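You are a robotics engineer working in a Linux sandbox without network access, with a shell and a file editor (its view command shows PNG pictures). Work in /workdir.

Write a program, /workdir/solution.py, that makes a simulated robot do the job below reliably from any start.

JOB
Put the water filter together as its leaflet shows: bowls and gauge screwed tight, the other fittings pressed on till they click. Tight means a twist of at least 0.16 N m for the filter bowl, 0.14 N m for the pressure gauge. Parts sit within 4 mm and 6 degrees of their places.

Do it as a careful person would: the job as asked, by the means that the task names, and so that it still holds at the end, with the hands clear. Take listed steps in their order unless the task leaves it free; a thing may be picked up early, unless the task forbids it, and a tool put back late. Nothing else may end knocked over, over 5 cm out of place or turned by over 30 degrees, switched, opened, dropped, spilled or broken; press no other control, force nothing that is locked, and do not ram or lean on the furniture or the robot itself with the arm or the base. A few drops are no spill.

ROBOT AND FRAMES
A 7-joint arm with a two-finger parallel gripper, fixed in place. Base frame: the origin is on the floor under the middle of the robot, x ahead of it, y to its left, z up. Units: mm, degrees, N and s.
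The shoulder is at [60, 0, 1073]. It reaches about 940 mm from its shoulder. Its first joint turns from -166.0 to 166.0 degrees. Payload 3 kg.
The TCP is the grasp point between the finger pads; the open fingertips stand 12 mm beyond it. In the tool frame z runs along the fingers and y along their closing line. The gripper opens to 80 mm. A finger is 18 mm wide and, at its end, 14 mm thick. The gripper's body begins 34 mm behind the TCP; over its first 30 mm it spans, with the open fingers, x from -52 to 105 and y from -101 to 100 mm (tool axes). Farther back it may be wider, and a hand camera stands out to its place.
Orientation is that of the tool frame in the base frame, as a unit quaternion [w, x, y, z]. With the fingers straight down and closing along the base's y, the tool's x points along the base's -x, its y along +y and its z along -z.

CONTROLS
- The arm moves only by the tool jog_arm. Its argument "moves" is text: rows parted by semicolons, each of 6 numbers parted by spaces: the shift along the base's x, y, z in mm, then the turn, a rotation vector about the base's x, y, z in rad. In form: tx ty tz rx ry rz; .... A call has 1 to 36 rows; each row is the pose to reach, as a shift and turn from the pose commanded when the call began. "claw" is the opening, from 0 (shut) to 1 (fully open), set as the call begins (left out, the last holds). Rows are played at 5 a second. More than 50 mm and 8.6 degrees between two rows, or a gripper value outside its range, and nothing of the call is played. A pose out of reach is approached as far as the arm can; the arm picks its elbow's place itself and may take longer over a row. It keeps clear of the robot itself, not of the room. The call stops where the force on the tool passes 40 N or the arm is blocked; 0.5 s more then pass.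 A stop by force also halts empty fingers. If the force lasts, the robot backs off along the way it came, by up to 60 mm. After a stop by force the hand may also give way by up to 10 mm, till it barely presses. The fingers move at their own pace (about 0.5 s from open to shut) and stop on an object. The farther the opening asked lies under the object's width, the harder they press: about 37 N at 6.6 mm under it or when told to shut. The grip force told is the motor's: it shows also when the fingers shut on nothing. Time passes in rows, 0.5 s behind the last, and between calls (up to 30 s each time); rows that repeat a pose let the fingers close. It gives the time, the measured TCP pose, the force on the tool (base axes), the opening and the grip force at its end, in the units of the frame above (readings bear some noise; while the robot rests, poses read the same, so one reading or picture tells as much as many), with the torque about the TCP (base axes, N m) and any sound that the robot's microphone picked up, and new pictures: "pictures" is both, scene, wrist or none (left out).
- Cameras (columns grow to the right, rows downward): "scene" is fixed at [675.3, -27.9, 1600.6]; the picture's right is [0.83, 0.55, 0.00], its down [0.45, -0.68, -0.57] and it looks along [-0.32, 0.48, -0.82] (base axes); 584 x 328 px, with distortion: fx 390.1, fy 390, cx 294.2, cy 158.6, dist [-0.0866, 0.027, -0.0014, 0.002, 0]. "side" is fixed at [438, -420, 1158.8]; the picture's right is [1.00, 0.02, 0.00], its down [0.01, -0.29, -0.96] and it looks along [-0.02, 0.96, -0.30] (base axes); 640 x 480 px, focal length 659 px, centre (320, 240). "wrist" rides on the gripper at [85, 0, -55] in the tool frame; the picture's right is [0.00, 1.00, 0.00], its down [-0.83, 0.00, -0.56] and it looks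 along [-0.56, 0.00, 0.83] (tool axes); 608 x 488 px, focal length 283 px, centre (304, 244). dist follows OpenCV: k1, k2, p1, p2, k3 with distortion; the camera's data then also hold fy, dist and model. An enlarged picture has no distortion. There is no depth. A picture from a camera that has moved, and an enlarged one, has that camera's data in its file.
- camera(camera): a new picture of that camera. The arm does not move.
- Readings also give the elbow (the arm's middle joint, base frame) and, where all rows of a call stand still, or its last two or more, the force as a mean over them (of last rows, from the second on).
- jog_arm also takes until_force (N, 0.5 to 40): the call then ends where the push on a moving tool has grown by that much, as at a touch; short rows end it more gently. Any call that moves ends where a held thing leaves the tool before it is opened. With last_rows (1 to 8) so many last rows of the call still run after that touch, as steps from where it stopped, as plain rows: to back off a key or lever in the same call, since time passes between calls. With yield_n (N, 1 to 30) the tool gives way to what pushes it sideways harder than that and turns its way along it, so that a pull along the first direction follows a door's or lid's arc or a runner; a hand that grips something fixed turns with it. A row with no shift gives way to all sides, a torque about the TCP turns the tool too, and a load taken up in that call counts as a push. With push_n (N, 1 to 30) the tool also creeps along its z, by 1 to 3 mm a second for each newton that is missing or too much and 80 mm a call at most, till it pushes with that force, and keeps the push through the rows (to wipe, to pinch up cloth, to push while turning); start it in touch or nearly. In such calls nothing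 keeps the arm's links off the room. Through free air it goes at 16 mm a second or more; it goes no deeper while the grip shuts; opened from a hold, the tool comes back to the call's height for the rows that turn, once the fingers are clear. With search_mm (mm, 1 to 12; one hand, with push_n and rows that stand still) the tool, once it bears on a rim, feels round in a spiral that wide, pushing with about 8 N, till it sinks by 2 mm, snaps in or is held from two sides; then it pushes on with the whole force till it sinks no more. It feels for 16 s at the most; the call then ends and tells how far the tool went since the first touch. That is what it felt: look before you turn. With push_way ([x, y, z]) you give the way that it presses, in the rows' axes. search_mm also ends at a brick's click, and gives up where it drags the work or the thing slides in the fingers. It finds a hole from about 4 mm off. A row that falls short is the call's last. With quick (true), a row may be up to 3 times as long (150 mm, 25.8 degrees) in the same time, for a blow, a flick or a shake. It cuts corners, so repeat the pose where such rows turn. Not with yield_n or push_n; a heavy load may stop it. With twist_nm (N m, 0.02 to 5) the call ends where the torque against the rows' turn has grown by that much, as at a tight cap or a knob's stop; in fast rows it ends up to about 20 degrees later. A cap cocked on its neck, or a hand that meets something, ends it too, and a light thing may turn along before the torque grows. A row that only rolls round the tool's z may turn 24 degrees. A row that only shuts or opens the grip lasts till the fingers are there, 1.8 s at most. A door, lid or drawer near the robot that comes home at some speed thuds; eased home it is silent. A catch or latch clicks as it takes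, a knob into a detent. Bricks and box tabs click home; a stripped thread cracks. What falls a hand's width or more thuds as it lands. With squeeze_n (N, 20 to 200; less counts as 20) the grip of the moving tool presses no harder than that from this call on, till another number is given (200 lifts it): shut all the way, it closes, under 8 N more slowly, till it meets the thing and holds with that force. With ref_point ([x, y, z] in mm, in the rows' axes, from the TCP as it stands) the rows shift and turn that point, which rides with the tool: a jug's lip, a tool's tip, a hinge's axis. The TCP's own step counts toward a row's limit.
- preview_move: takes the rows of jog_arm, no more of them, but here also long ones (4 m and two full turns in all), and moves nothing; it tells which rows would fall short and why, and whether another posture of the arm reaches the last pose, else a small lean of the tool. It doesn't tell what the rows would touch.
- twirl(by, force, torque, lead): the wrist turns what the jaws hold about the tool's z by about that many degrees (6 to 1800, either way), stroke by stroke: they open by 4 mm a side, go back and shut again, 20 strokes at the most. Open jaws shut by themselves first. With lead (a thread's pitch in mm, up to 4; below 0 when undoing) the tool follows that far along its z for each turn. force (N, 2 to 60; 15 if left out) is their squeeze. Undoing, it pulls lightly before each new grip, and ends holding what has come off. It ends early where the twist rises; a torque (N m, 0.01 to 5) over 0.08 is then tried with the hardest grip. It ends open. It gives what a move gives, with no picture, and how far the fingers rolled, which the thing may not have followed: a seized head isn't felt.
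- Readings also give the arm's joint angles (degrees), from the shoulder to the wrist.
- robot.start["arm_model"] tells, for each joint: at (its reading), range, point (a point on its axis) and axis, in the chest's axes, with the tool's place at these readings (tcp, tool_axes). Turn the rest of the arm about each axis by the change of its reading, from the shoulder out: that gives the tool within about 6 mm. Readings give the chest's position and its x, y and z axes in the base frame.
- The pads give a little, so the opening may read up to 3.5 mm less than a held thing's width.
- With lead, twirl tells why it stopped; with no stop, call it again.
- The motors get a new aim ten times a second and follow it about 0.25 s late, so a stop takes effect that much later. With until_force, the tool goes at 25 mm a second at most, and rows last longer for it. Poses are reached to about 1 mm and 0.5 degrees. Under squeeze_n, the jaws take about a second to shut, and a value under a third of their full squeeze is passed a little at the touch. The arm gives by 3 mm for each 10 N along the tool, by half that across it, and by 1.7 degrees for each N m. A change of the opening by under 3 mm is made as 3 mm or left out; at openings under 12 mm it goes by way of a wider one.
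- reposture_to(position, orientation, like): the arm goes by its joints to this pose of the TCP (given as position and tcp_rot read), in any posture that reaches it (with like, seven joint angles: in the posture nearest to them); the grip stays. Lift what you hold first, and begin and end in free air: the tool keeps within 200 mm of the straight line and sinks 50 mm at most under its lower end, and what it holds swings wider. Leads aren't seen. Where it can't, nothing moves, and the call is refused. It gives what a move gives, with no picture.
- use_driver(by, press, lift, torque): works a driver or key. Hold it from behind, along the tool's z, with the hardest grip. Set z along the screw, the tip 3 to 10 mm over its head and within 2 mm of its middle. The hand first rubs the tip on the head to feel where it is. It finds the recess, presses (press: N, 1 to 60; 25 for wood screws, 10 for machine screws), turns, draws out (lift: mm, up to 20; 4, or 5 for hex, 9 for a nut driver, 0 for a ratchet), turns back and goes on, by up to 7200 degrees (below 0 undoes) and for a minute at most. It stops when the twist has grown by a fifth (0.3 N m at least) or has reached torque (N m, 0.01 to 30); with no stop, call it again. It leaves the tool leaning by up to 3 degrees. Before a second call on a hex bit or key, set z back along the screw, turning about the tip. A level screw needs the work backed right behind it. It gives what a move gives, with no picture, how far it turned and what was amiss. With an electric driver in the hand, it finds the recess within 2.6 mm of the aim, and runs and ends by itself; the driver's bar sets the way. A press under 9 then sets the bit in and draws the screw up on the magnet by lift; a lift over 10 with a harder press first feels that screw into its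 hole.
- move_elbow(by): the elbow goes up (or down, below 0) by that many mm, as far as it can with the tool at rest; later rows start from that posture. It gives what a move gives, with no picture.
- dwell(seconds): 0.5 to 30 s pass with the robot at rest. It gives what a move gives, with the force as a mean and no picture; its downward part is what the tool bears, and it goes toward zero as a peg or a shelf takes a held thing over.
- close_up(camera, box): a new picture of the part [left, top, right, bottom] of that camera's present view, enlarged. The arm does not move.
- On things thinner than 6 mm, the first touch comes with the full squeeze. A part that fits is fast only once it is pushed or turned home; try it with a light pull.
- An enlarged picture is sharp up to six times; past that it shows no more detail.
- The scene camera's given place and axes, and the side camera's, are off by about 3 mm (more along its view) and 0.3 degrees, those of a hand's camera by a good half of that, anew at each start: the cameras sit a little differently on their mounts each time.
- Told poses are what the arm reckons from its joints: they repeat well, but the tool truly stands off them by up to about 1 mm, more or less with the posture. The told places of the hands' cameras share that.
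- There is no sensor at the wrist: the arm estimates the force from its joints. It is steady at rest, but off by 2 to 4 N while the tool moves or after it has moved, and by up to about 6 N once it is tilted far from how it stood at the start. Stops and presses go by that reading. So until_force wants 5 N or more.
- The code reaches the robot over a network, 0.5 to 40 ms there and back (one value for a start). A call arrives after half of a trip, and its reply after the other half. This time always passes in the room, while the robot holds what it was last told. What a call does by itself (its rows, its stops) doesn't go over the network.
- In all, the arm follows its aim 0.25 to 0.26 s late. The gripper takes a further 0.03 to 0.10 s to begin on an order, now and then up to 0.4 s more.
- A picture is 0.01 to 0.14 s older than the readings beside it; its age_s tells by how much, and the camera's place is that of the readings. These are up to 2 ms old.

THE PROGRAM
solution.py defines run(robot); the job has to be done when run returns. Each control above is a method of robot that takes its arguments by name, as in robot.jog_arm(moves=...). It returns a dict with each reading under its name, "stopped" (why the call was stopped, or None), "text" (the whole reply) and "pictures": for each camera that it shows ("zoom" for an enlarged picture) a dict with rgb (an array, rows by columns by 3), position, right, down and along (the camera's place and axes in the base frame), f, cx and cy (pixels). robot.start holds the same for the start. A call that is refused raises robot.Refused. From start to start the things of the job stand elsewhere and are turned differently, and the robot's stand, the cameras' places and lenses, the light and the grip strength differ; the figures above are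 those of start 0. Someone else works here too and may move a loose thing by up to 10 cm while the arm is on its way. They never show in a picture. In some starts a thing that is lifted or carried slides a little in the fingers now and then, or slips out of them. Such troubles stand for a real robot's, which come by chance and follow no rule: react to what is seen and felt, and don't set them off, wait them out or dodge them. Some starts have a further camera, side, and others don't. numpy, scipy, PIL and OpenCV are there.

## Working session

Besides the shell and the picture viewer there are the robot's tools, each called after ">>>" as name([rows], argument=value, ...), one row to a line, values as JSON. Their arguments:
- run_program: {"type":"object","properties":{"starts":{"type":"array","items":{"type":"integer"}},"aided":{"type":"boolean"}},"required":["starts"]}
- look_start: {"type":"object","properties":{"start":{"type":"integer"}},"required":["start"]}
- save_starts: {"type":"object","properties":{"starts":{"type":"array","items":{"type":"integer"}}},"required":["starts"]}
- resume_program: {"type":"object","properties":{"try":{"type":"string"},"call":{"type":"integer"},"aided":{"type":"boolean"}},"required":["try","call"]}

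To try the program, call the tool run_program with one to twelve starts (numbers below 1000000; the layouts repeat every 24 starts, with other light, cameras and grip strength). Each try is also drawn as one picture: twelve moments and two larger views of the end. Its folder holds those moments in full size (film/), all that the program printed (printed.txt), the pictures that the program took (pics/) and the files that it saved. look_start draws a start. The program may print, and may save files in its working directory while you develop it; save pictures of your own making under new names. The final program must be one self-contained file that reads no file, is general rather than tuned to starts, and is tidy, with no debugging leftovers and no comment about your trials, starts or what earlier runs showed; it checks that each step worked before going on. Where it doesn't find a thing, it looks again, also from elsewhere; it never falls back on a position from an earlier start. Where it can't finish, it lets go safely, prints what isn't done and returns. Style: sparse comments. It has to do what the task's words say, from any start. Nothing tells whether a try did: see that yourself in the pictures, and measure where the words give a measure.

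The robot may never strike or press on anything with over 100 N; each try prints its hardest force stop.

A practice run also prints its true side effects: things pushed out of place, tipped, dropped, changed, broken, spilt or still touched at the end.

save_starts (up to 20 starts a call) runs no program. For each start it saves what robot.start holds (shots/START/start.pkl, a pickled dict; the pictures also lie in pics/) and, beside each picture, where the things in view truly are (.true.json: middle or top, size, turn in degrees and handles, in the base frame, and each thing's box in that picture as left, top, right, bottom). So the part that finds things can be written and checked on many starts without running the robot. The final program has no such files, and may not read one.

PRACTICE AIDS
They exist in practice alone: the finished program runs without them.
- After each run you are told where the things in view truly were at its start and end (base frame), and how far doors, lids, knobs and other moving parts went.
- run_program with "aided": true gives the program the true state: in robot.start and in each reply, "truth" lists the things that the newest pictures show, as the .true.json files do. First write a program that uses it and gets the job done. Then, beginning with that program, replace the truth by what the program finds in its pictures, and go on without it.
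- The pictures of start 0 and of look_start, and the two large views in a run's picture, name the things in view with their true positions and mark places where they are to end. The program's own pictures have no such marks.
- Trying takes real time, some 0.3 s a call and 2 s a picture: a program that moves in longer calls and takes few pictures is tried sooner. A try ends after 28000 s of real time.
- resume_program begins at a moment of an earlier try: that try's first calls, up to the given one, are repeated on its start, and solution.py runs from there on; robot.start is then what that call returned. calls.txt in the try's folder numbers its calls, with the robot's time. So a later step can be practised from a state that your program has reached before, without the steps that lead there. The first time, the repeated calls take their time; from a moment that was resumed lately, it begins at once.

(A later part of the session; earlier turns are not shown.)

```bash
cd /workdir && cat prog/g_world.py
```

```text
# ---------------------------------------------------------------- what stands where

def assembly(seats):
    """The base with these seats filled. Once it is tight, the middle bowl serves as its handle."""
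    handle = STEPS[2][0]
    grips = [Grip(handle.place @ BOWL.grips[0].frame @ turn(Z, side), BOWL.grips[0].width) for side in (0, 180)]
    return replace(BASE, details=BASE.details + [s.moved(seat.place) for seat in seats for s in seat.kind.solids],
                   grips=grips if handle in seats else [] if seats else BASE.grips)


def swivels(thing):
    """The thing's pose and, where a nozzle is all that shows its heading, two more beside it."""
    pivot = shift(*thing.pose[:3, 3])
    return pivot @ turn(Z, (0, 25, -25) if thing.kind is ELBOW else (0,)) @ inv(pivot) @ thing.pose


class World:
    """The things as last seen, and the seats that are done."""

    def __init__(self, arm):
        self.arm, self.things, self.done, self.snags = arm, [], [], []
        self.base = self.site = self.ground = None

    def of(self, *kinds):
        return [thing for thing in self.things if thing.kind in kinds]

    def wanted(self, kind):
        return kind.count - len(self.of(kind)) - sum(seat.kind is kind for seat in self.done)

    def solids(self, but=()):
        return [solid for thing in self.things if thing not in but for solid in thing.solids]

    def relief(self, but=(), more=()):
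        return Relief([block((0, 0, 0), (1, 1, 1)), *self.solids(but), *more])

    def reach(self, spots):
        return norm(spots[..., :2] - self.arm.shoulder[:2], axis=-1)

    def around(self, middle, radius, reach=950):
        """The test for spots that lie in a circle, off the robot's stand and within that reach."""
        return lambda spots: ((norm(spots - middle, axis=1) < radius)
                              & (self.reach(spots) > 250) & (self.reach(spots) < reach))

    def inside(self, spot):
        """How far a spot lies inside the part of the table on which the things first stood."""
        return cv2.pointPolygonTest(self.ground, (float(spot[0]), float(spot[1])), True)

    def open_seats(self):
        """The seats of the leaflet's present step that may be filled next."""
        step = next(([seat for seat in step if seat not in self.done] for step in STEPS
                     if not set(step) <= set(self.done)), [])
        return [seat for seat in step if seat.kind.count == 1 or seat is step[0]]

    def due(self):
        return self.of(*(seat.kind for seat in self.open_seats()))

    def start_of(self, seat):
        return self.base.pose @ seat.place @ shift(z=seat.thread)

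    def finish(self, thing):
        self.things.remove(thing)
        self.done.append(thing.seat)
        self.base.kind, self.base.doubts = assembly(self.done), 0

    def put(self, thing, T):
        if thing is self.base:
            for rider in self.things:
                if rider.seat:
                    rider.pose = T @ inv(thing.pose) @ rider.pose
        thing.pose = T

    def follow(self, thing, views):
        """Refits a thing. Tells whether the views bear it out; None if they show too little of its place."""
        others = self.solids([thing])
        if judge(thing.kind, thing.pose, views, others)[2] < 0.15:
            return None
        T, score = best_fit(thing.kind, swivels(thing), views, others, 6)
        if score < (0.4 if apart(T, thing.pose)[0] > 3 else 0.2):
            return False
        self.put(thing, T)
        return True

    def hiders(self, kind, but=()):
        return self.solids([*but, *self.of(HOLDER) * (kind is SPOUT)])

    def refind(self, thing, views):
        """Searches around the place of a thing that may have shifted or tipped."""
        found = detect(thing.kind, 1, views, self.hiders(thing.kind, [thing]),
                       self.around(thing.middle[:2], 130 * thing.doubts), swivels(thing), thorough=thing.doubts > 2)
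        if found:
            thing.pose = found[0].pose
        return bool(found)

    def is_there(self, thing, views):
        if thing.seat:
            return thing.doubts < 2
        return self.refind(thing, views) if thing.doubts else self.follow(thing, views) is not False

    def search(self, kind, views, region, thorough=False):
        found = True
        while found and self.wanted(kind) > 0:
            found = detect(kind, self.wanted(kind), views, self.hiders(kind), region, thorough=thorough)
            self.things += found
            if kind is SPOUT and found and found[0].pose[2, 2] > 0.9:
                self.things = [thing for thing in self.things if thing.kind is not HOLDER]
                self.things.append(Thing(HOLDER, found[0].pose @ inv(SPOUT.rests[0])))

    def search_seat(self, seat, views):
        """Looks whether a missing part has fallen onto its post."""
        if self.wanted(seat.kind) > 0:
            starts = self.start_of(seat) @ turn(Z, np.arange(1 if seat.kind.is_round else 12) * 30)
            T, score = best_fit(seat.kind, starts, views, self.solids(), 6, (0.7, 0.7, 4, 0.5, 0.5, 20), starts[0])
            if score > 0.42:
                self.things.append(Thing(seat.kind, starts[0] if seat.turns else T, seat))

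    def find_base(self, views):
        if self.base and self.follow(self.base, views) is not False:
            return True
        others = self.solids([thing for thing in self.things if thing.seat or thing is self.base])
        found = detect(assembly(self.done), 1, views, others, self.around(self.arm.shoulder[:2], 1100))
        if found and self.base:
            self.put(self.base, found[0].pose)
        elif found:
            self.base = found[0]
            self.things += found
        return bool(found)

    def take_stock(self, views, held, thorough):
        """Forgets the loose things that have gone, and searches around the base for what is missing."""
        middle, first = self.base.pose[:2, 3], self.ground is None
        if first:
            self.search(LEAFLET, views, self.around(middle + 450 * unit(middle - self.arm.shoulder[:2]), 700, np.inf))
        gone = [thing for thing in self.of(*LIDS, *PARTS) if thing is not held and not self.is_there(thing, views)]
        self.things = [thing for thing in self.things if thing not in gone]
        for kind in [lid for lid in LIDS if first or any(thing.kind is lid for thing in gone)] + PARTS:
            self.search(kind, views, self.around(middle, 520))
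        if first:
            self.ground = cv2.convexHull(np.float32(
                [thing.pose[:2, 3] if thing.kind is LEAFLET else thing.middle[:2] for thing in self.things]))
        elif thorough:
            for seat in self.open_seats():
                self.search_seat(seat, views)
            for kind in PARTS:
                self.search(kind, views, self.around(middle, 520), thorough=True)

    def free_spots(self, thing):
        """A few spots on the table with room around them, in easy reach."""
        low, high = self.ground.min((0, 1)), self.ground.max((0, 1))
        spots = np.mgrid[low[0]:high[0]:15, low[1]:high[1]:15].reshape(2, -1).T
        inside = np.array([self.inside(spot) for spot in spots])
        spots, inside = spots[inside > 10], inside[inside > 10]
        solids = self.solids([thing]) + Thing(assembly(SEATS), self.site).solids
        points = np.vstack([solid.surface(15) for solid in solids] + self.snags)
        tall = np.clip((points[:, 2] - TABLE - 30) * 0.4, 0, 30)
        room = np.array([(norm(points[:, :2] - spot, axis=1) - tall).min() for spot in spots])
        for due in set(self.due()) - {thing}:
            room = np.minimum(room, np.maximum(norm(spots - due.middle[:2], axis=1) - 70, room - 25))
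        merit = np.minimum(room, np.minimum(inside + 35, 80))
        merit -= 0.25 * np.maximum(0, np.abs(self.reach(spots) - 600) - 70)
        chosen = []
        for _ in range(2):
            chosen.append(spots[merit.argmax()])
            merit[norm(spots - chosen[-1], axis=1) < 90] = -np.inf
        return chosen

    def stops(self, thing, seat, relief):
        """Poses in which a thing may be left on its way: on the table, or loosely on its stub."""
        kind = thing.kind
        rests = kind.rests[1:] if kind is SPOUT else [
            rest for rest in kind.rests if rest[2, 2] > -0.9 or thing.pose[2, 2] < -0.9]
        stops = [("table", shift(*spot, TABLE) @ turn(Z, way) @ shift(*-apply(rest, kind.middle)[:2]) @ rest)
                 for spot in self.free_spots(thing) for rest in rests
                 for way in range(0, 1 if kind.is_round and abs(rest[2, 2]) > 0.9 else 360, 30)]
        if kind is SPOUT and seat in self.open_seats():
            stops += [("stub", self.start_of(seat) @ shift(z=2) @ turn(Z, way)) for way in range(0, 360, 15)]
        return [(name, T) for name, T in stops
                if relief.margins(cloud(shift(z=[24 * (name == "stub")]) @ T, kind.skin))[0] > 3]

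    def route(self, thing, seat, straight=True, held=None):
        planner, relief = Planner(self.arm, thing.kind, held), self.relief([thing])
        move = planner.move(thing, seat, self.start_of(seat), relief, straight=straight)
        if move.cost > 5.5 and (held or planner.ease(thing.pose, relief) < np.inf):
            move = planner.move(thing, seat, self.start_of(seat), relief, self.stops(thing, seat, relief), straight)
        return move

    def set_aside(self, thing):
        seat = next(seat for seat in SEATS if seat.kind is thing.kind and seat not in self.done)
        return self.route(thing, seat, straight=False)

    def unblocking(self, cases, kind=None):
        """Moves that take a part out of the hand's way to a thing at some pose, the most helpful first."""
        blockers = []
        for thing, T in cases:
            planner = Planner(self.arm, kind or thing.kind)
            near = [other for other in self.of(*PARTS) if other is not thing and norm(other.middle - T[:3, 3]) < 450]

            def ease(gone):
                return min(planner.ease(T, self.relief([thing, *gone])), 20)

            now, free = ease([]), ease(near)
            for other in near * bool(free + 1 < now):
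                gain = max(now - ease([other]), (ease(set(near) - {other}) - free) / 2)
                blockers += [(norm(other.middle - T[:3, 3]) / 100 - gain, other)] * bool(gain > 0.3)
        for _, other in sorted(blockers, key=lambda entry: entry[0]):
            self.snags.append(other.middle)
            yield self.set_aside(other)

    def fetching(self, things):
        """Moves that bring a part that no usual grip gets at to where there is room."""
        for thing in things:
            usual, relief = Planner(self.arm, thing.kind), self.relief([thing])
            if usual.ease(thing.pose, relief) < np.inf:
                continue
            kind = replace(thing.kind, grips=makeshift_grips(thing), is_round=False)
            foot = shift(*-thing.middle[:2], -apply(thing.pose, thing.kind.skin)[:, 2].min()) @ thing.pose
            rests = shift(*self.free_spots(thing)[0], TABLE) @ turn(Z, np.arange(12) * 30) @ foot
            if Planner(self.arm, kind).ease(thing.pose, relief) < np.inf:
                for rest in sorted(rests, key=lambda T: usual.ease(T, relief)):
                    yield Planner(self.arm, kind).move(thing, None, rest, relief)
            yield from self.unblocking([(thing, thing.pose)], kind)

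    def shut_in_by(self, move):
        """The loose parts that would be hard to take once this move's seat is filled."""
        loose = self.of(*PARTS)
        now, then = self.relief(loose), self.relief(loose, Thing(move.thing.kind, move.target).solids)
        for thing in loose:
            if thing is not move.thing and norm(thing.middle[:2] - move.target[:2, 3]) < 330:
                planner = Planner(self.arm, thing.kind)
                cost = planner.ease(thing.pose, then)
                if cost > 4 and cost >= planner.ease(thing.pose, now) + 1:
                    yield thing

    def askance(self, poses):
        """By how many degrees the base's front faces away from the robot."""
        return angle(poses[..., :2, 1], poses[..., :2, 3] - self.arm.shoulder[:2])

    def hemmed_in(self, parts, solids):
        """Those of the parts that are hard to take with these solids in place of the base."""
        relief = self.relief([self.base, *self.of(*PARTS)], solids)
        return (part for part in parts if Planner(self.arm, part.kind).ease(part.pose, relief) > 7.5)

    def siting(self):
        """Moves toward a site at which the base faces the robot and leaves room to take every part."""
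        base, parts = self.base, self.of(*PARTS)
        backward = bool(self.askance(base.pose) > 100)
        stuck = set(self.hemmed_in(parts, base.solids)) - set(self.hemmed_in(parts, []))
        if not (base.kind.grips and (backward or stuck)):
            return
        bulk = [solid.grown(3) for solid in base.kind.solids] + [POST_ROW]
        x, y, way = np.mgrid[-140:141:20, -140:141:20, -30:31:10].reshape(3, -1)
        sites = shift(x, y) @ base.pose @ turn(Z, 180 * backward + way)
        points = cloud(sites, BASE.skin)
        covers = {part: Relief(part.solids).margins(points) < 5 for part in parts}
        cost = (np.abs(self.reach(sites[:, :3, 3]) - 640) / 100 + np.hypot(x, y) / 200 + self.askance(sites) / 60
                + sum(covers.values()) + np.where(self.relief([base, *parts]).margins(points) < 6, np.inf, 0))
        for spout in self.of(SPOUT):
            cost += np.maximum(0, 190 - norm(sites[:, :2, 3] - spout.middle[:2], axis=1)) / 30
        for k in np.argsort(cost)[:min(400, np.isfinite(cost).sum())]:
            if not any(self.hemmed_in(stuck, [solid.moved(sites[k]) for solid in bulk])):
                self.site = sites[k]
                in_the_way = [part for part in parts if covers[part][k]]
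                yield from map(self.set_aside, in_the_way)
                if not in_the_way:
                    yield Planner(self.arm, base.kind).move(base, None, sites[k], self.relief([base]))
                return

    def moves(self):
        """What could be done next, in the order of preference."""
        if not self.done:
            yield from self.siting()
        self.site = self.base.pose
        due = sorted(((thing, seat) for seat in self.open_seats() for thing in self.of(seat.kind)),
                     key=lambda pair: -pair[0].pose[2, 2])
        routes = []
        for thing, seat in due:
            routes.append(self.route(thing, seat))
            if routes[-1].cost < 1.5:
                break
        for move in sorted(routes, key=lambda move: move.cost)[:1]:
            if move.cost < np.inf and move.goal == "seat" and not move.thing.kind.is_squat:
                for thing in self.shut_in_by(move):
                    yield self.set_aside(thing)
                    yield from self.unblocking([(thing, thing.pose)])
                    yield from self.fetching([thing])
            yield move
        yield from self.unblocking([(thing, T) for thing, seat in due for T in (thing.pose, self.start_of(seat))])
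        yield from self.fetching([thing for thing, _ in due])
        yield from self.siting()

    def next_move(self):
        return next((move for move in self.moves() if move.cost < np.inf), None)
```

```bash
cd /workdir && cat prog/e_plan.py prog/f_hand.py
```

```text
# ---------------------------------------------------------------- planning

FINGER_SKIN = skin(fingers(2), 7)
HAND_SKIN = np.concatenate([skin(HAND, 14), skin([post(55, -260, -165)], 28)])
LINK_SKIN = 70 * unit(np.array([(x, y, z) for x in (-1, 0, 1) for y in (-1, 0, 1) for z in (-1, 0)], float))
GAP = 10
TILTS = np.arange(-24, 24) * 7.5


def finger_skin(opening):
    return FINGER_SKIN + np.sign(FINGER_SKIN) * Y * (np.asarray(opening)[..., None, None] / 2 - 1)


def cloud(poses, points):
    """Points under each of the poses, as x, y and z of shape (poses, points)."""
    poses = np.float32(poses)
    return np.moveaxis(poses[:, :3, :3] @ np.float32(points).swapaxes(-1, -2) + poses[:, :3, 3:], 1, 0)


class Relief:
    """The solids seen from above, grown by margins of 1.5, 3, 4.5, 7.5, 12 and 18 mm."""
    CELL = 1.5

    def __init__(self, solids):
        spans = np.array([s.frame[:2, 3] + np.outer((-1, 1), np.abs(s.frame[:2, :3]) @ s.half) for s in solids])
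        self.corner = np.float32(spans.min((0, 1)) - 25)
        self.size = ((spans.max((0, 1)) + 25 - self.corner) / self.CELL).astype(int).tolist()
        top = np.zeros(self.size, np.float32)
        for solid, ((i, j), (k, m)) in zip(solids, ((spans - self.corner) / self.CELL).astype(int)):
            spots = self.corner + (np.moveaxis(np.mgrid[i:k + 1, j:m + 1], 0, -1) + 0.5) * self.CELL
            heights = 2000 - solid.entry(np.insert(spots, 2, 2000, -1), -Z)
            top[i:k + 1, j:m + 1] = np.maximum(top[i:k + 1, j:m + 1], heights)
        self.layers = []
        for cells in (1, 1, 1, 2, 3, 4):
            disc = np.uint8(np.hypot(*np.ogrid[-cells:cells + 1, -cells:cells + 1]) < cells + 0.3)
            top = cv2.dilate(top, disc) + 0.6 * cells * self.CELL
            self.layers.append(top)

    def cells(self, points):
        i, j = (np.clip((points[k] - self.corner[k]) / self.CELL, 0, self.size[k] - 1).astype(np.int32) for k in (0, 1))
        return i * self.size[1] + j

    def margins(self, points):
        """How many of the margins each row of a cloud keeps."""
        cells, kept = self.cells(points), np.full(len(points[2]), len(self.layers))
        close = points[2] <= self.layers[-1].take(cells)
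        rows, cells, heights = close.nonzero()[0], cells[close], points[2][close]
        for count, layer in reversed(list(enumerate(self.layers))):
            kept[rows[heights <= layer.take(cells)]] = count
        return kept

    def rise(self, points):
        """How far each row of a cloud has to rise to keep the widest margin."""
        return (np.maximum(self.layers[-1].take(self.cells(points)), TABLE) - points[2]).max(-1)


@dataclass(eq=False)
class Move:
    """A thing is taken at `source` and let go at `target`, to end at `rest`; `grasp` is the tool in its frame.

    The goal is "seat", "stub" or "table".
    """
    thing: Thing
    seat: Seat
    goal: str
    rest: np.ndarray
    source: np.ndarray
    target: np.ndarray
    grasp: np.ndarray
    grip: Grip
    cost: float


def makeshift_grips(thing):
    """Level grips across a thing at any heading. It may turn as the fingers close."""
    points, grips = apply(thing.pose, skin(thing.kind.solids, 3)), []
    for solid in thing.solids:
        radius, _, half = solid.half
        spare = max(half - radius, 0)
        for along in np.linspace(-spare, spare, int(spare / 7) + 1 if half > 3 else 0):
            spot = apply(solid.frame, along * Z)
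            spot[2] = max(spot[2], points[:, 2].min() + 7.5)
            for way, aside in product(range(0, 360, 15), (-5, 0, 5)):
                frame = shift(*spot) @ turn(Z, way) @ shift(aside)
                x, y, _ = apply(inv(frame), points).T
                y = y[(np.abs(x) < 11) & (np.abs(y) < 45)]
                if np.ptp(y) < 80 - GAP:
                    cost = np.ptp(y) / 10 + abs(aside) / 5 + norm(spot - thing.middle) / 30
                    frame = inv(thing.pose) @ frame @ shift(y=(y.min() + y.max()) / 2)
                    grips.append(Grip(frame, np.ptp(y), cost, give=np.ptp(y) - 5))
    return grips


class Planner:
    """Chooses how to take and place the things of one kind, coming from above."""

    def __init__(self, arm, kind, held=None):
        self.arm, self.kind, self.held = arm, kind, held
        series = [(grip, grip.frame @ turn(Y, TILTS) @ DOWN @ shift(z=-back),
                   grip.cost + (back > 3) * (0.5 if grip.width < 45 else 2))
                  for grip in kind.grips for back in (3, 7)]
        if held:
            series.append((held.grip, held.grasp @ turn(Y, TILTS), 0))
        choices = [(grip, grasp, cost) for grip, grasps, cost in series for grasp in grasps]
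        self.grips, self.grasps, self.prior = map(np.array, zip(*choices))
        self.widths = np.array([grip.width for grip in self.grips])

    def costs(self, tools, openings, T, relief, among=True):
        """The cost of each tool pose at the thing that stands at T, and the postures."""
        lean, slope = angle(tools[..., :3, 2], -Z), np.abs(90 - angle(tools[..., :3, 1], Z))
        openings = np.broadcast_to(openings, lean.shape)
        live = np.nonzero((lean < 92) & (slope < 20) & among)
        cost, q = np.full(lean.shape, np.inf), np.zeros(lean.shape + (7,))
        own = Relief(Thing(self.kind, T).solids)
        for batch in np.array_split(np.transpose(live), len(live[0]) // 200 + 1):
            batch = tuple(batch.T)
            cost[batch] = self.crowding(tools[batch], openings[batch], relief, own)
        live = cost < np.inf
        q[live], reached = self.arm.postures(tools[live])
        joints = self.arm.forward(q[live])[1]
        links = np.concatenate([joints[:, 4:5] + share * (joints[:, 3:4] - joints[:, 4:5]) + LINK_SKIN
                                for share in (0, 0.2, 0.4)], 1)
        cost[live] += np.where(reached & (relief.rise(links.transpose(2, 0, 1)) < 0), self.arm.strain(q[live]), np.inf)
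        for mishap in self.arm.mishaps:
            cost += 2 * ((norm(tools[..., :2, 3] - mishap[:2, 3], axis=-1) < 25)
                         & (np.abs(tools[..., :3, :3] - mishap[:3, :3]).max((-1, -2)) < 0.2))
        return cost + (lean / 45) ** 2 + (slope / 10) ** 2, q

    def crowding(self, tools, openings, relief, own):
        tips = cloud(tools, finger_skin(openings))
        cost = np.array([np.inf, 6, 2, 0.7, 0.2, 0, 0])[relief.margins(tips)]
        # A finger has room under the spout's arch.
        cost[(own.margins(tips) == 0) & (self.kind is not SPOUT) | (tips[2].min(1) < TABLE + 1.5)] = np.inf
        free = cost < np.inf
        body = cloud(tools[free], HAND_SKIN)
        cost[free] += (np.array([np.inf, np.inf, np.inf, 3, 1, 0.3, 0])[relief.margins(body)]
                       + np.array([np.inf, np.inf, 2, 0.5, 0, 0, 0])[own.margins(body)]
                       + np.interp(body[2].min(1) - TABLE, (4, 15), (2, 0), left=np.inf))
        return cost

    def options(self, T, relief, among=True):
        """For each grasp of the thing at T its least cost, and the equivalent pose that has it."""
        poses = T @ self.kind.symmetries
        cost = self.costs(poses[:, None] @ self.grasps, self.widths + GAP, T, relief, among)[0]
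        return cost.min(0), poses[cost.argmin(0)]

    def ease(self, T, relief):
        """The cost of the best grasp of the thing at T."""
        cost = (self.options(T, relief, self.prior < 0.1)[0] + self.prior).min()
        return cost if cost < 2 else (self.options(T, relief)[0] + self.prior).min()

    def askew(self, cost, poses):
        """The options when a squat thing may also be left leaning a little, to right itself."""
        index, steps = np.arange(len(cost)), np.arange(-3, 4)[:, None]
        other = index - index % len(TILTS) + (index + steps) % len(TILTS)
        total = cost[other] + np.array([4, 1, 0.5, 0])[3 - np.abs(steps)]
        other = other[total.argmin(0), index]
        return total.min(0), poses[other] @ self.grasps[other] @ inv(self.grasps)

    def move(self, thing, seat, goal, relief, stops=(), straight=True):
        """The first move of the cheapest way to the goal, straight or by some of the stops (name, pose)."""
        if self.held:
            take, sources = np.full(len(self.grasps), np.inf), np.broadcast_to(thing.pose, self.grasps.shape)
            take[-len(TILTS) // 2] = 0
        else:
            take, sources = self.options(thing.pose, relief)
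        exact = np.array([grip.exact for grip in self.grips])
        finish, targets = self.options(goal, relief, exact & (bool(stops) | (take < np.inf)))
        finish += (angle((targets @ self.grasps)[:, :3, 2], -Z) / 35) ** 2
        ways = [(finish if straight else finish + np.inf, targets, ("seat" if seat else "table", goal))]
        if stops:
            leave = [self.options(T, relief) for _, T in stops]
            arrive = [self.askew(*option) if name == "table" and self.kind.is_squat else option
                      for (name, _), option in zip(stops, leave)]
            leave_cost, arrive_cost = (np.array([cost for cost, _ in side]) for side in (leave, arrive))
            onward = finish if straight else np.minimum(finish, 20)
            for _ in range(4):
                through = arrive_cost + (leave_cost + self.prior + onward).min(1, keepdims=True) + 3
                onward = np.minimum(onward, through.min(0))
            ways += zip(through, (poses for _, poses in arrive), stops)
        total = take + self.prior + np.array([way[0] for way in ways])
        way, k = np.unravel_index(total.argmin(), total.shape)
        return Move(thing, seat, *ways[way][2], sources[k], ways[way][1][k], self.grasps[k], self.grips[k],
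                    total[way, k])

    def stroke(self, T, depth, relief):
        """The best grasp for screwing the thing at T down: cost, first tool pose, degrees and grip."""
        step = 7.5
        tools = (T @ turn(Z, -np.arange(48) * step))[:, None] @ self.grasps
        steep = angle(self.grasps[:, :3, 2], -Z) < 50
        (high, q), (low, _) = (self.costs(level @ tools, self.widths + GAP, level @ T, relief, steep)
                               for level in shift(z=[0, -depth]))
        cost = worst = np.maximum(high, low) + self.prior
        best = (np.inf, None, 0, None)
        for n in range(1, 17):
            wraps = np.abs(np.roll(q[..., 6], -n, 0) - np.roll(q[..., 6], 1 - n, 0)) > 1
            worst = np.maximum(worst, np.where(wraps, np.inf, np.roll(cost, -n, 0)))
            first, k = np.unravel_index(worst.argmin(), worst.shape)
            total = worst[first, k] + 20 / n
            if total < best[0]:
                best = (total, tools[first, k], n * step, self.grips[k])
        return best
# ---------------------------------------------------------------- moving and looking

def paced(path, mm, degrees):
    """Poses along a path, no farther apart than that."""
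    path = np.array(path)
    far, turned = apart(path[1:], path[:-1])
    along = np.r_[0, np.cumsum(np.maximum(far / mm, turned / degrees) + 1e-6)]
    marks = np.linspace(0, along[-1], int(along[-1] + 1.99))[1:]
    return list(pose(Slerp(along, Rotation.from_matrix(path[:, :3, :3]))(marks).as_matrix(),
                     np.stack([np.interp(marks, along, path[:, k, 3]) for k in range(3)], 1)))


class Hand:
    def __init__(self, robot):
        self.robot, self.reading, self.arm = robot, robot.start, Arm(robot.start)
        self.aim, self.offset, self.gains, self.heard = self.pose, np.zeros(3), np.ones((1, 1, 3)), ""

    @property
    def pose(self):
        return tool_pose(self.reading)

    @property
    def width(self):
        return self.reading["width"]

    def call(self, control, **arguments):
        try:
            self.reading = {**self.reading, **getattr(self.robot, control)(**arguments)}
        except self.robot.Refused as refusal:
            raise Trouble(f"refused: {refusal}") from None
        self.heard += "".join(line for line in self.reading["text"].splitlines() if "heard" in line)
        return self.reading["stopped"]

    def moves(self, poses):
        """The poses as rows, with turns that count on past half a circle."""
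        rows, last = [], np.zeros(3)
        for T in poses:
            short = rotvec(T[:3, :3] @ self.aim[:3, :3].T)
            last = min(short, short - 2 * np.pi * unit(short), key=lambda vector: norm(vector - last))
            rows.append(" ".join(f"{value:.4f}" for value in (*(T - self.aim)[:3, 3], *last)))
        return "; ".join(rows)

    def can_play(self, poses):
        self.call("preview_move", moves=self.moves(poses[::-1 - len(poses) // 36][::-1]))
        return "fall short" not in self.reading["text"]

    def play(self, poses, **options):
        """Goes through the poses, one a row. Tells whether a touch, twist or search that was asked for ended it."""
        for first in range(0, len(poses), 36):
            rows = poses[first:first + 36]
            stopped = self.call("jog_arm", moves=self.moves(rows), **options)
            far, turned = apart(self.pose, rows[-1])
            # Under a load the arm stands off its aim and comes back to it later.
            adrift = (far > 1.2 or turned > 1) and not options.keys() & {"claw", "twist_nm"}
            self.aim = self.pose if stopped or adrift else rows[-1]
            if "push_n" in options:
                return "two sides" in (stopped or "")
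            if stopped and "asked" in stopped:
                return True
            if stopped:
                raise Trouble(stopped)
            if "out of reach" in self.reading["text"] and (far > 4 or turned > 3):
                raise FellShort("the arm fell short")
        return False

    def rise(self, mm, back=0):
        """Backs off along the fingers, then rises."""
        clear = self.aim @ shift(z=-back)
        self.play(paced([self.aim, clear, shift(z=mm) @ clear], 20, 7))

    def unwind(self):
        """Rises as far as the joints allow, and takes a plain posture high over the table."""
        with suppress(FellShort):
            self.rise(max(0, TABLE + 330 - self.aim[2, 3]))
        goals = self.arm.over(self.aim[:2, 3], 380) @ turn(Z, [-60, 0, 60, 120, 180]) @ DOWN
        postures = np.degrees(self.arm.postures(goals)[0])
        for k in np.argsort(np.abs(postures[:, 6] - self.reading["joint angles"][6])):
            with suppress(Trouble):
                self.call("reposture_to", position=goals[k, :3, 3].tolist(), like=postures[k].tolist(),
                          orientation=np.roll(Rotation.from_matrix(goals[k, :3, :3]).as_quat(), 1).tolist())
                break
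        self.aim = self.pose

    def descend(self, goal, mm, force):
        """Goes across to stand over the goal, then down till a touch. Tells how high above it that was."""
        above = shift(z=self.aim[2, 3] - goal[2, 3]) @ goal
        self.play(paced([self.aim, above], 5, 2) + paced([above, goal], mm, 2), until_force=force)
        return self.pose[2, 3] - goal[2, 3]

    def stay(self, rows, **options):
        self.play([self.aim] * rows, **options)

    def open(self, opening):
        self.stay(1, claw=min(opening, 80) / 80)

    def unjam(self):
        """An open pad may still cling to a bowl's wall. A dip feels that, and a twist under load undoes it."""
        home, claw = self.aim, self.width / 80
        for twist in (14, 17, 20, 20):
            before = self.reading["ft_force"][2]
            self.play([shift(z=-5) @ home] * 2, claw=claw)
            if self.reading["ft_force"][2] < before + 7.5:
                return
            with suppress(Trouble):
                swing = turn(Y, twist * np.sin(np.linspace(0, 2 * np.pi, 36)))
                self.play(list(shift(z=-10) @ home @ swing), claw=claw)
            self.play(paced([self.aim, home], 5, 3) + [home], claw=claw)

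    def close(self, squeeze):
        self.stay(4, claw=0, squeeze_n=squeeze)

    def push(self, force, rows=8, **options):
        return self.play([self.aim] * rows, push_n=force, push_way=[0, 0, -1], **options)

    def click(self):
        """Presses down harder and harder, and tells whether a click came."""
        for force in (10, 17, 24, 30):
            if "snap" not in self.heard:
                self.push(force)
        # Past the greatest push_n, the arm's own spring adds some 3 N for each mm.
        with suppress(Trouble):
            for _ in range(4):
                if "snap" not in self.heard and norm(self.reading["ft_force"]) < 37:
                    self.play([shift(z=-1) @ self.aim] * 5)
        self.push(2, rows=5)
        return "snap" in self.heard

    def skin(self, load=()):
        return np.concatenate([HAND_SKIN, finger_skin(self.width), np.reshape(load, (-1, 3))])

    def way_to(self, goal, relief, load, floor):
        """A way to the goal, or to as far above it as keeps off the relief and `floor` mm over the table."""
        posture = self.arm.postures(goal[None])[0][0]
        now = np.radians(self.reading["joint angles"])
        path = self.arm.forward(np.linspace(now, posture, int(np.abs(posture - now).max() / 0.02) + 2))[0]
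        path[0], path[-1] = self.aim, goal
        points = cloud(path, self.skin(load))
        rise = np.maximum(relief.rise(points) + 10, TABLE + floor - points[2].min(1))
        level = maximum_filter1d(path[:, 2, 3] + np.maximum(rise, 0), 7)
        path[:, 2, 3] = np.minimum(np.maximum.accumulate(level), np.maximum.accumulate(level[::-1])[::-1])
        return paced([self.aim, path[0]], 30, 7) + [path[0]] + paced(path, 40, 7)

    def travel(self, *whither):
        if not self.can_play(self.way_to(*whither)):
            self.unwind()
        self.play(self.way_to(*whither))

    def look(self, box=None):
        self.stay(2, pictures="none" if box else "wrist")
        if box:
            self.call("close_up", camera="wrist", box=box)
        picture = self.reading["pictures"]["zoom" if box else "wrist"]
        return View(picture, self.pose, self.width, self.offset, self.gains)

    def calibrate(self):
        """Takes the camera's colour cast and its true place from the open fingers."""
        self.open(80)
        self.gains = np.ones((1, 1, 3))
        view = self.look([114, 250, 494, 488])
        self.gains = white_gain(view, self.width)
        view.balance(self.gains)
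        offset, score = camera_offset(view, self.width)
        if score > 0.5:
            self.offset = self.offset + offset
        return score > 0.5
```

```bash
cd /workdir && ls runs/066_start129 runs/066_start129/*/ | head -50; cat runs/066_start129/printed.txt | tail -20; cat ps.py h.py dev/log.py
```

```text
runs/066_start129:
calls.txt
film
film.png
log.txt
look0007.pkl
look0010.pkl
look0013.pkl
look0016.pkl
pics
printed.txt
solution.py
states.pkl

runs/066_start129/film/:
00_0s.png
01_0s.png
02_10s.png
03_10s.png
04_10s.png
05_16s.png
06_16s.png
07_21s.png
08_21s.png
09_21s.png
10_24s.png
11_24s.png

runs/066_start129/pics/:
000_scene.json
000_scene.png
000_side.json
000_side.png
000_wrist.json
000_wrist.png
003_zoom.json
003_zoom.png
008_wrist.json
008_wrist.png
012_wrist.json
012_wrist.png
015_wrist.json
015_wrist.png
019_wrist.json
019_wrist.png
exec(open('/workdir/h.py').read())
SH={SEAL:'s',SEDIMENT:'W',CARBON:'K',CERAMIC:'O',BOWL:'B',GAUGE:'G',KNOB:'kn',CAP:'cap',ELBOW:'E',SPOUT:'sp'}
def simulate(w,stop=None):
    out=[]
    for it in range(45):
        if not w.open_seats(): return ' '.join(out)+f' OK{it}'
        m=w.next_move()
        if m is None: return ' '.join(out)+' STUCK '+str([s.kind.name for s in w.open_seats()])
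        o=SH.get(m.thing.kind,'BASE')+('>FETCH' if m.grip not in m.thing.kind.grips else {'seat':'','table':'>t','stub':'>p'}[m.goal])
        if m.cost>3 or m.goal!='seat': o+=f'{m.cost:.0f}({lean(m.source@m.grasp)},{lean(m.target@m.grasp)})'
        if m.thing is w.base: o+=f'[r{w.reach(m.rest[:3,3]):.0f} a{w.askance(m.rest):.0f}]'
        w.put(m.thing,m.rest); m.thing.seat=m.seat if m.goal in('seat','stub') else None
        if m.goal=='seat':
            if m.seat.turns:
                r=Planner(arm,m.thing.kind).stroke(m.thing.pose,m.seat.thread,w.relief([m.thing]))
                if r[0]>3: o+=f'/{r[0]:.0f}:{r[2]:.0f}'
            w.finish(m.thing)
        out.append(o)
    return ' '.join(out)+' LOOP'
if __name__=='__main__':
  for s in sys.argv[1:]:
    t0=time.time(); w=any_world(s); o=simulate(w); print(s,f'{time.time()-t0:.0f}s',o,flush=True)
    if 'OK' not in o: dump_world(w,s.replace(':','_'))
# common offline harness: exec(open('/workdir/h.py').read())
import sys,time,pickle,glob,json,os,re
exec(''.join(open(f).read()+'\n' for f in sorted(glob.glob('/workdir/prog/*.py'))))
from PIL import Image
np.set_printoptions(precision=1,suppress=True,linewidth=160)
def L(f): return pickle.load(open(f,'rb'))
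def save(n,im): Image.fromarray(im).save('/workdir/tmp/'+n+'.png')
ALL=[BASE,LEAFLET,HOLDER,*LIDS,*PARTS]
arm=Arm(L('/workdir/shots/0/start.pkl'))
def kind_of(n,c): return [k for k in ALL if k.name==n and (n!='jar lid' or k.marks[0].colour==c)][0]
def mkview(d):
    v=View.__new__(View); v.__dict__.update(d); v.u8=d['rgb']; v.rgb=np.float32(d['rgb']); v.size=np.array(v.rgb.shape[1::-1])
    v.fingers=[Solid(v.tool@s.frame,s.half+1.5) for s in fingers(d.get('opening',80))+[PALM]]; return v
def draw(v,things,s=2):
    im=cv2.resize(np.uint8(np.clip(v.rgb,0,255)),None,fx=s,fy=s,interpolation=cv2.INTER_CUBIC)
    for t in things:
        if not (t.kind.marks or t.kind.edges): continue
        oth=[x for o in things if o is not t for x in o.solids]+v.fingers
        P=seen_outline(t.kind,t.pose,v,oth)[0]
        for u in v.project(P)[0]: cv2.circle(im,(int((u[0]+.5)*s),int((u[1]+.5)*s)),1 if s>1.5 else 0,(0,255,0),-1)
    return im
def rundir(run): return glob.glob(f'/workdir/runs/{run}*')[0]
def state_world(s):
    w=World(arm); arm.mishaps=[]
    w.things=[Thing(ALL[k],T,None if i is None else SEATS[i],tu,x[-1] if x else 0) for k,T,i,tu,*x in s['things']]; w.done=[SEATS[i] for i in s['done']]; w.ground=s['ground']
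    if w.of(BASE): w.base=w.of(BASE)[0]; w.base.kind=assembly(w.done); w.site=w.base.pose
    return w
def old(run,s):
    if int(run[:3])<=22:
        sw=lambda i:{10:11,11:10}.get(i,i)
        s['things']=[(k,T,sw(i),tu) for k,T,i,tu in s['things']]; s['done']=[sw(i) for i in s['done']]
        if s['held']: s['held']=(s['held'][0],sw(s['held'][1]),*s['held'][2:])
    return s
def load_state(run,k): s=old(run,L(rundir(run)+'/states.pkl')[k]); return state_world(s),s
def load_look(run,call):
    d=L(rundir(run)+f'/look{call:04d}.pkl'); s=old(run,d['state']); v=mkview(d['view']); w=state_world(s); held=None
    ps=[p for p in sorted(glob.glob(rundir(run)+'/pics/*_wrist.png'),key=lambda p:int(os.path.basename(p).split('_')[0])) if '/000_' not in p]; ls=looks(run)
    if 'raw' in d['view']: v.balance(s['gain'])
    elif len(ps)==len(ls):
        rgb=cv2.GaussianBlur(np.float32(Image.open(ps[ls.index(call)]).convert('RGB'))*np.float32(s['gain']),(0,0),0.6)
        assert np.abs(np.clip(rgb,0,255)-v.rgb).mean()<2
        v.rgb=rgb
    if s['held'] and s['held'][0] is not None: held=w.things[s['held'][0]]; held.pose=v.tool@inv(s['held'][6])
    return v,w,held,d
def looks(run): return sorted(int(f[-8:-4]) for f in glob.glob(rundir(run)+'/look*.pkl'))
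def world_of(s):
    w=World(arm); arm.mishaps=[]; w.things=[Thing(kind_of(n,c),T) for n,c,T in L(f'/workdir/tmp/worlds/{s}.pkl')]; w.base=w.of(BASE)[0]; w.site=w.base.pose
    w.ground=cv2.convexHull(np.float32([t.pose[:2,3] if t.kind is LEAFLET else t.middle[:2] for t in w.things]))
    return w
def any_world(a): return load_state(a.split(':')[0],int(a.split(':')[1]))[0] if ':' in a else world_of(int(a))
def lean(T): return int(angle(-T[:3,2],Z))
def solids(things): return [s for t in things for s in t.solids]
COL={'red':(255,40,40),'orange':(255,150,0),'green':(0,200,0),'blue':(60,60,255),'black':(0,0,0),'white':(255,255,255),'clear':(150,200,255),'yellow':(255,255,0),None:(120,120,120)}
def top(things,s=0.5,label='',ground=None):
    e=unit([t for t in things if t.kind is LEAFLET or t.kind.name=='filter base'][0].pose[:2,3]-[60,0]); n=np.array([e[1],-e[0]])
    im=np.full((int(700*s),int(960*s),3),(190,160,130),np.uint8)
    def px(p): p=p[...,:2]-[60,0]; return np.stack([(p@n+480)*s,(1000-p@e)*s],-1)
    for r in (500,600,700,800,900): cv2.circle(im,tuple(int(x) for x in px(np.array([60,0.]))),int(r*s),(160,130,100) if r!=800 else (100,60,40),1)
    for so in sorted(solids(things),key=lambda so:so.surface(30)[:,2].max()):
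        cv2.fillConvexPoly(im,cv2.convexHull(px(so.surface(5)).astype(np.int32)),COL.get(so.colour,(200,200,200)))
    if ground is not None: cv2.polylines(im,[px(ground.reshape(-1,2)).astype(np.int32)],True,(255,0,255),1)
    cv2.putText(im,label,(5,20),0,0.7,(0,0,0),2)
    return im
def grid(ims,cols):
    ims=list(ims)
    while len(ims)%cols: ims.append(ims[0]*0)
    return np.vstack([np.hstack(ims[i:i+cols]) for i in range(0,len(ims),cols)])
def why(P,T,relief):
    poses=T@P.kind.symmetries
    tools=(poses[:,None]@P.grasps).reshape(-1,4,4); op=np.tile(P.widths+GAP,len(poses))
    lean, slope = angle(tools[:, :3, 2], -Z), np.abs(90 - angle(tools[:, :3, 1], Z))
    ok=(lean<92)&(slope<20); tools,op,lean=tools[ok],op[ok],lean[ok]
    if not len(op): return 'no grasp'
    q,ok=arm.postures(tools); n0=len(ok); tools,op,q,lean=tools[ok],op[ok],q[ok],lean[ok]
    if not len(q): return 'no ik'
    own=Relief(Thing(P.kind,poses[0]).solids)
    tips, body = cloud(tools, finger_skin(op)), cloud(tools, HAND_SKIN)
    joints = arm.forward(q)[1]
    links = np.concatenate([joints[:, 4:5] + share * (joints[:, 3:4] - joints[:, 4:5]) + LINK_SKIN for share in (0, 0.2, 0.4)], 1).transpose(2,0,1)
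    T=dict(tipT=tips[2].min(1)>TABLE+1.5,bodyT=body[2].min(1)>TABLE+4,ownT=own.margins(tips)>0,ownB=own.margins(body)>1,links=relief.rise(links)<0,tips=relief.margins(tips)>0,body=relief.margins(body)>2)
    a=np.ones(len(q),bool); o=f'ik {len(q)}/{n0} lean {lean.min():.0f}-{lean.max():.0f} '
    for k,v in T.items(): a&=v; o+=f'{k} {a.sum()} '
    return o

def dump_world(w,name):
    pickle.dump(dict(things=[(0 if t is w.base else ALL.index(t.kind),t.pose,SEATS.index(t.seat) if t.seat else None,t.turned,t.doubts) for t in w.things],done=[SEATS.index(s) for s in w.done],ground=w.ground),open(f'/workdir/tmp/stuck_{name}.pkl','wb'))
_any_world=any_world
def any_world(a): return state_world(L(f'/workdir/tmp/stuck_{a[1:]}.pkl')) if a[0]=='@' else _any_world(a)
def surveys(run):
    """[(calls of the 4 looks)] for each survey in the log"""
    out=[]; cur=None
    for l in open(rundir(run)+'/log.txt'):
        if l.startswith('survey'): cur=[]; out.append(cur)
        elif l[0]=='[': cur=None
        elif cur is not None and "'wrist'}" in l and 'box' not in l and "'camera'" not in l: cur.append(int(re.search(r'#(\d+)',l)[1]))
    return [c[-4:] for c in out if len(c)>=4]
import pickle, time, sys, traceback
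np.set_printoptions(precision=1, suppress=True, linewidth=200)
ALL = [BASE, LEAFLET, HOLDER, *LIDS, *PARTS]
LOG, NCALL, JOB, STATES, LOOKS, RESUME = open("log.txt", "w"), [0], [None], [], [], None
def log(*a): print(*a, file=LOG, flush=True)
def kidx(k): return 0 if k.name == "filter base" else ALL.index(k)
def snapshot(job):
    w, m = job.world, job.held
    return dict(call=NCALL[0], things=[(kidx(t.kind), t.pose.copy(), SEATS.index(t.seat) if t.seat else None, t.turned, t.doubts) for t in w.things],
        placed=job.placed and w.things.index(job.placed), vantage=job.vantage, upset=job.upset,
        done=[SEATS.index(s) for s in w.done], ground=w.ground, offset=job.hand.offset, gain=job.hand.gains, search_at=job.search_at, troubles=job.troubles,
        arm=job.hand.arm.__dict__, held=m and (w.things.index(m.thing) if m.thing in w.things else None, SEATS.index(m.seat) if m.seat else None, m.goal, m.rest, m.source, m.target, m.grasp, m.grip.__dict__, m.cost))
def restore(job, s):
    w = job.world
    w.things = [Thing(ALL[k], T, None if i is None else SEATS[i], *x) for k, T, i, *x in s["things"]]
    w.done = [SEATS[i] for i in s["done"]]; w.ground = s["ground"]
    w.base = next((t for t in w.things if t.kind is BASE), None)
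    if w.base: w.base.kind = assembly(w.done); w.site = w.base.pose
    job.placed, job.vantage, job.upset = s.get('placed') and w.things[s['placed']], s.get('vantage'), s.get('upset', False)
    job.hand.offset, job.hand.gains, job.search_at, job.troubles = s["offset"], np.reshape(s["gain"], (-1, int((np.size(s["gain"]) / 3) ** 0.5), 3)), s["search_at"], s["troubles"]
    if s["held"] and s["held"][0] is not None:
        i, seat, goal, rest, source, target, grasp, g, cost = s["held"]; t = w.things[i]
        job.held = Move(t, None if seat is None else SEATS[seat], goal, rest, source, target, grasp, t.kind.grips[g] if isinstance(g, int) else Grip(**g), cost)
CENTRE = {"filter base": (0,0,40), "seal": (0,0,6), "filter bowl": (0,0,66), "spout": (29.75,0,73), "inlet elbow": (7,0,16)}
def versus(thing):
    truth = JOB[0].hand.reading.get("truth") or []
    c = apply(thing.pose, CENTRE.get(thing.kind.name, thing.kind.middle))
    ts = [t for t in truth if thing.kind.name in t["name"]]
    if not ts: return ""
    t = min(ts, key=lambda t: norm(c - t["centre"]))
    return f"err {c - t['centre']} tilt {angle(thing.pose[:3,2], Z):.1f}/{t['tilt']} yaw {heading(thing.pose[:2,0]):.1f}/{t['yaw']}"
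def wrap(cls, name, before=None, after=None):
    f = getattr(cls, name)
    def g(self, *a, **k):
        x = before(self, *a, **k) if before else None
        r = f(self, *a, **k)
        if after: after(self, r, x, *a, **k)
        return r
    setattr(cls, name, g)
def after_call(h, r, x, control, **k):
    NCALL[0] += 1; d = h.reading
    if control == "preview_move":
        if "short" in d["text"]: log("  PREVIEW", d["text"][:150])
        return
    opts = {a: (round(b, 2) if isinstance(b, float) else b) for a, b in k.items() if a not in ("moves", "push_way", "box")}
    extra = [l for l in d["text"].splitlines() if "heard" in l or "felt" in l or "search" in l]
    log(f"    #{NCALL[0]} t{d['time']} n{k.get('moves', '').count(';') + 1} {opts} p{d['position']} F{d['ft_force']} Tz{d['wrist_torque'][2]} w{d['width']} g{d['grip_force']:.0f} q{[round(v) for v in d['joint angles']]}", (r or "")[:110], *extra)
wrap(Hand, "call", after=after_call)
def after_look(h, view, x, box=None):
    if not box:
        d = dict(view.__dict__); d.pop("fingers"); d["rgb"] = np.uint8(np.clip(view.rgb, 0, 255)); d["opening"] = h.width
        pickle.dump(dict(view=d, state=snapshot(JOB[0]), truth=h.reading.get("truth")), open(f"look{NCALL[0]:04d}.pkl", "wb"))
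wrap(Hand, "look", after=after_look)
def after_follow(w, r, T, thing, views):
    s = judge(thing.kind, thing.pose, views, w.solids([thing]))
    if r is False or len(views) == 1: log(f"  follow {thing.kind.name} {r} score {s[0]:.2f} share {s[2]:.2f} moved {thing.pose[:3,3] - T[:3,3]} {apart(T, thing.pose)[1]:.1f}", versus(thing))
wrap(World, "follow", lambda w, thing, views: thing.pose, after_follow)
wrap(Job, "lower", lambda job, tool, **k: (setattr(job.held.thing, "pose", job.hand.pose @ inv(job.held.grasp)), log("  in hand:", versus(job.held.thing))))
def lean_of(T): return int(angle(-T[:3, 2], Z))
def before_take(job, m): log(f"take {m.thing.kind.name} at {m.thing.middle} -> {m.goal} cost {m.cost:.1f} lean {lean_of(m.source @ m.grasp)},{lean_of(m.target @ m.grasp)} grip {m.thing.kind.grips.index(m.grip) if m.grip in m.thing.kind.grips else 'MAKESHIFT %.0f' % m.grip.width}")
wrap(Job, "take", before_take)
wrap(World, "refind", lambda w, t, v: t.pose, lambda w, r, T, t, v: log(f"  refind {t.kind.name} {r} doubts {t.doubts} moved {t.pose[:3,3] - T[:3,3]} {apart(T, t.pose)[1]:.1f}", versus(t)))
wrap(Job, "screw", lambda job, t: log("screw", t.kind.name), lambda job, r, x, t: log(f"  screwed {t.turned:.0f}"))
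wrap(Job, "deliver", lambda job: log("deliver", job.held.thing.kind.name, job.held.goal))
wrap(Job, "survey", lambda job: log("survey"), lambda job, r, x: log("  missing", [k.name for k in PARTS if job.world.wanted(k) > 0], "leaflets", len(job.world.of(LEAFLET))))
_print = print
def print(*a, **k):
    _print(*a, **k)
    if not k: log("TROUBLE" if "again" in a[0] else "PRINT", *a[1:] or a)
def before_advance(job):
    STATES.append(snapshot(job)); pickle.dump(STATES, open("states.pkl", "wb")); log(f"[{len(STATES) - 1}] call {NCALL[0]} cpu {time.process_time():.0f}")
wrap(Job, "advance", before_advance)
_init = Job.__init__
def init(job, robot):
    JOB[0] = job
    if RESUME is None: return _init(job, robot)
    s = pickle.loads(RESUME); NCALL[0] = s["call"]
    def arm_init(a, start): a.__dict__.update(s["arm"])
    Arm.__init__ = arm_init; Hand.calibrate = lambda h: True
    robot.start["pictures"] = {"scene": dict(position=[0, 0, 2000], along=[0, 0, -1])}
    _init(job, robot); restore(job, s)
Job.__init__ = init

_best_fit = best_fit
def best_fit(kind, starts, views, others, *how):
    R, score = _best_fit(kind, starts, views, others, *how)
    if len(how) > 1:
        T, spread, frame = starts[0], how[1], how[2]
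        s = judge(kind, R, views, others); d = inv(frame) @ R @ inv(T) @ frame; hand = False
        log(f"  fit {'hand' if hand else 'seat'} {kind.name} score {judge(kind, T, views, others)[0]:.2f}>{score:.2f} share {s[2]:.2f} by {d[:3,3]} {np.degrees(rotvec(d[:3,:3]))}", "" if hand else versus(Thing(kind, R)))
    return R, score
```

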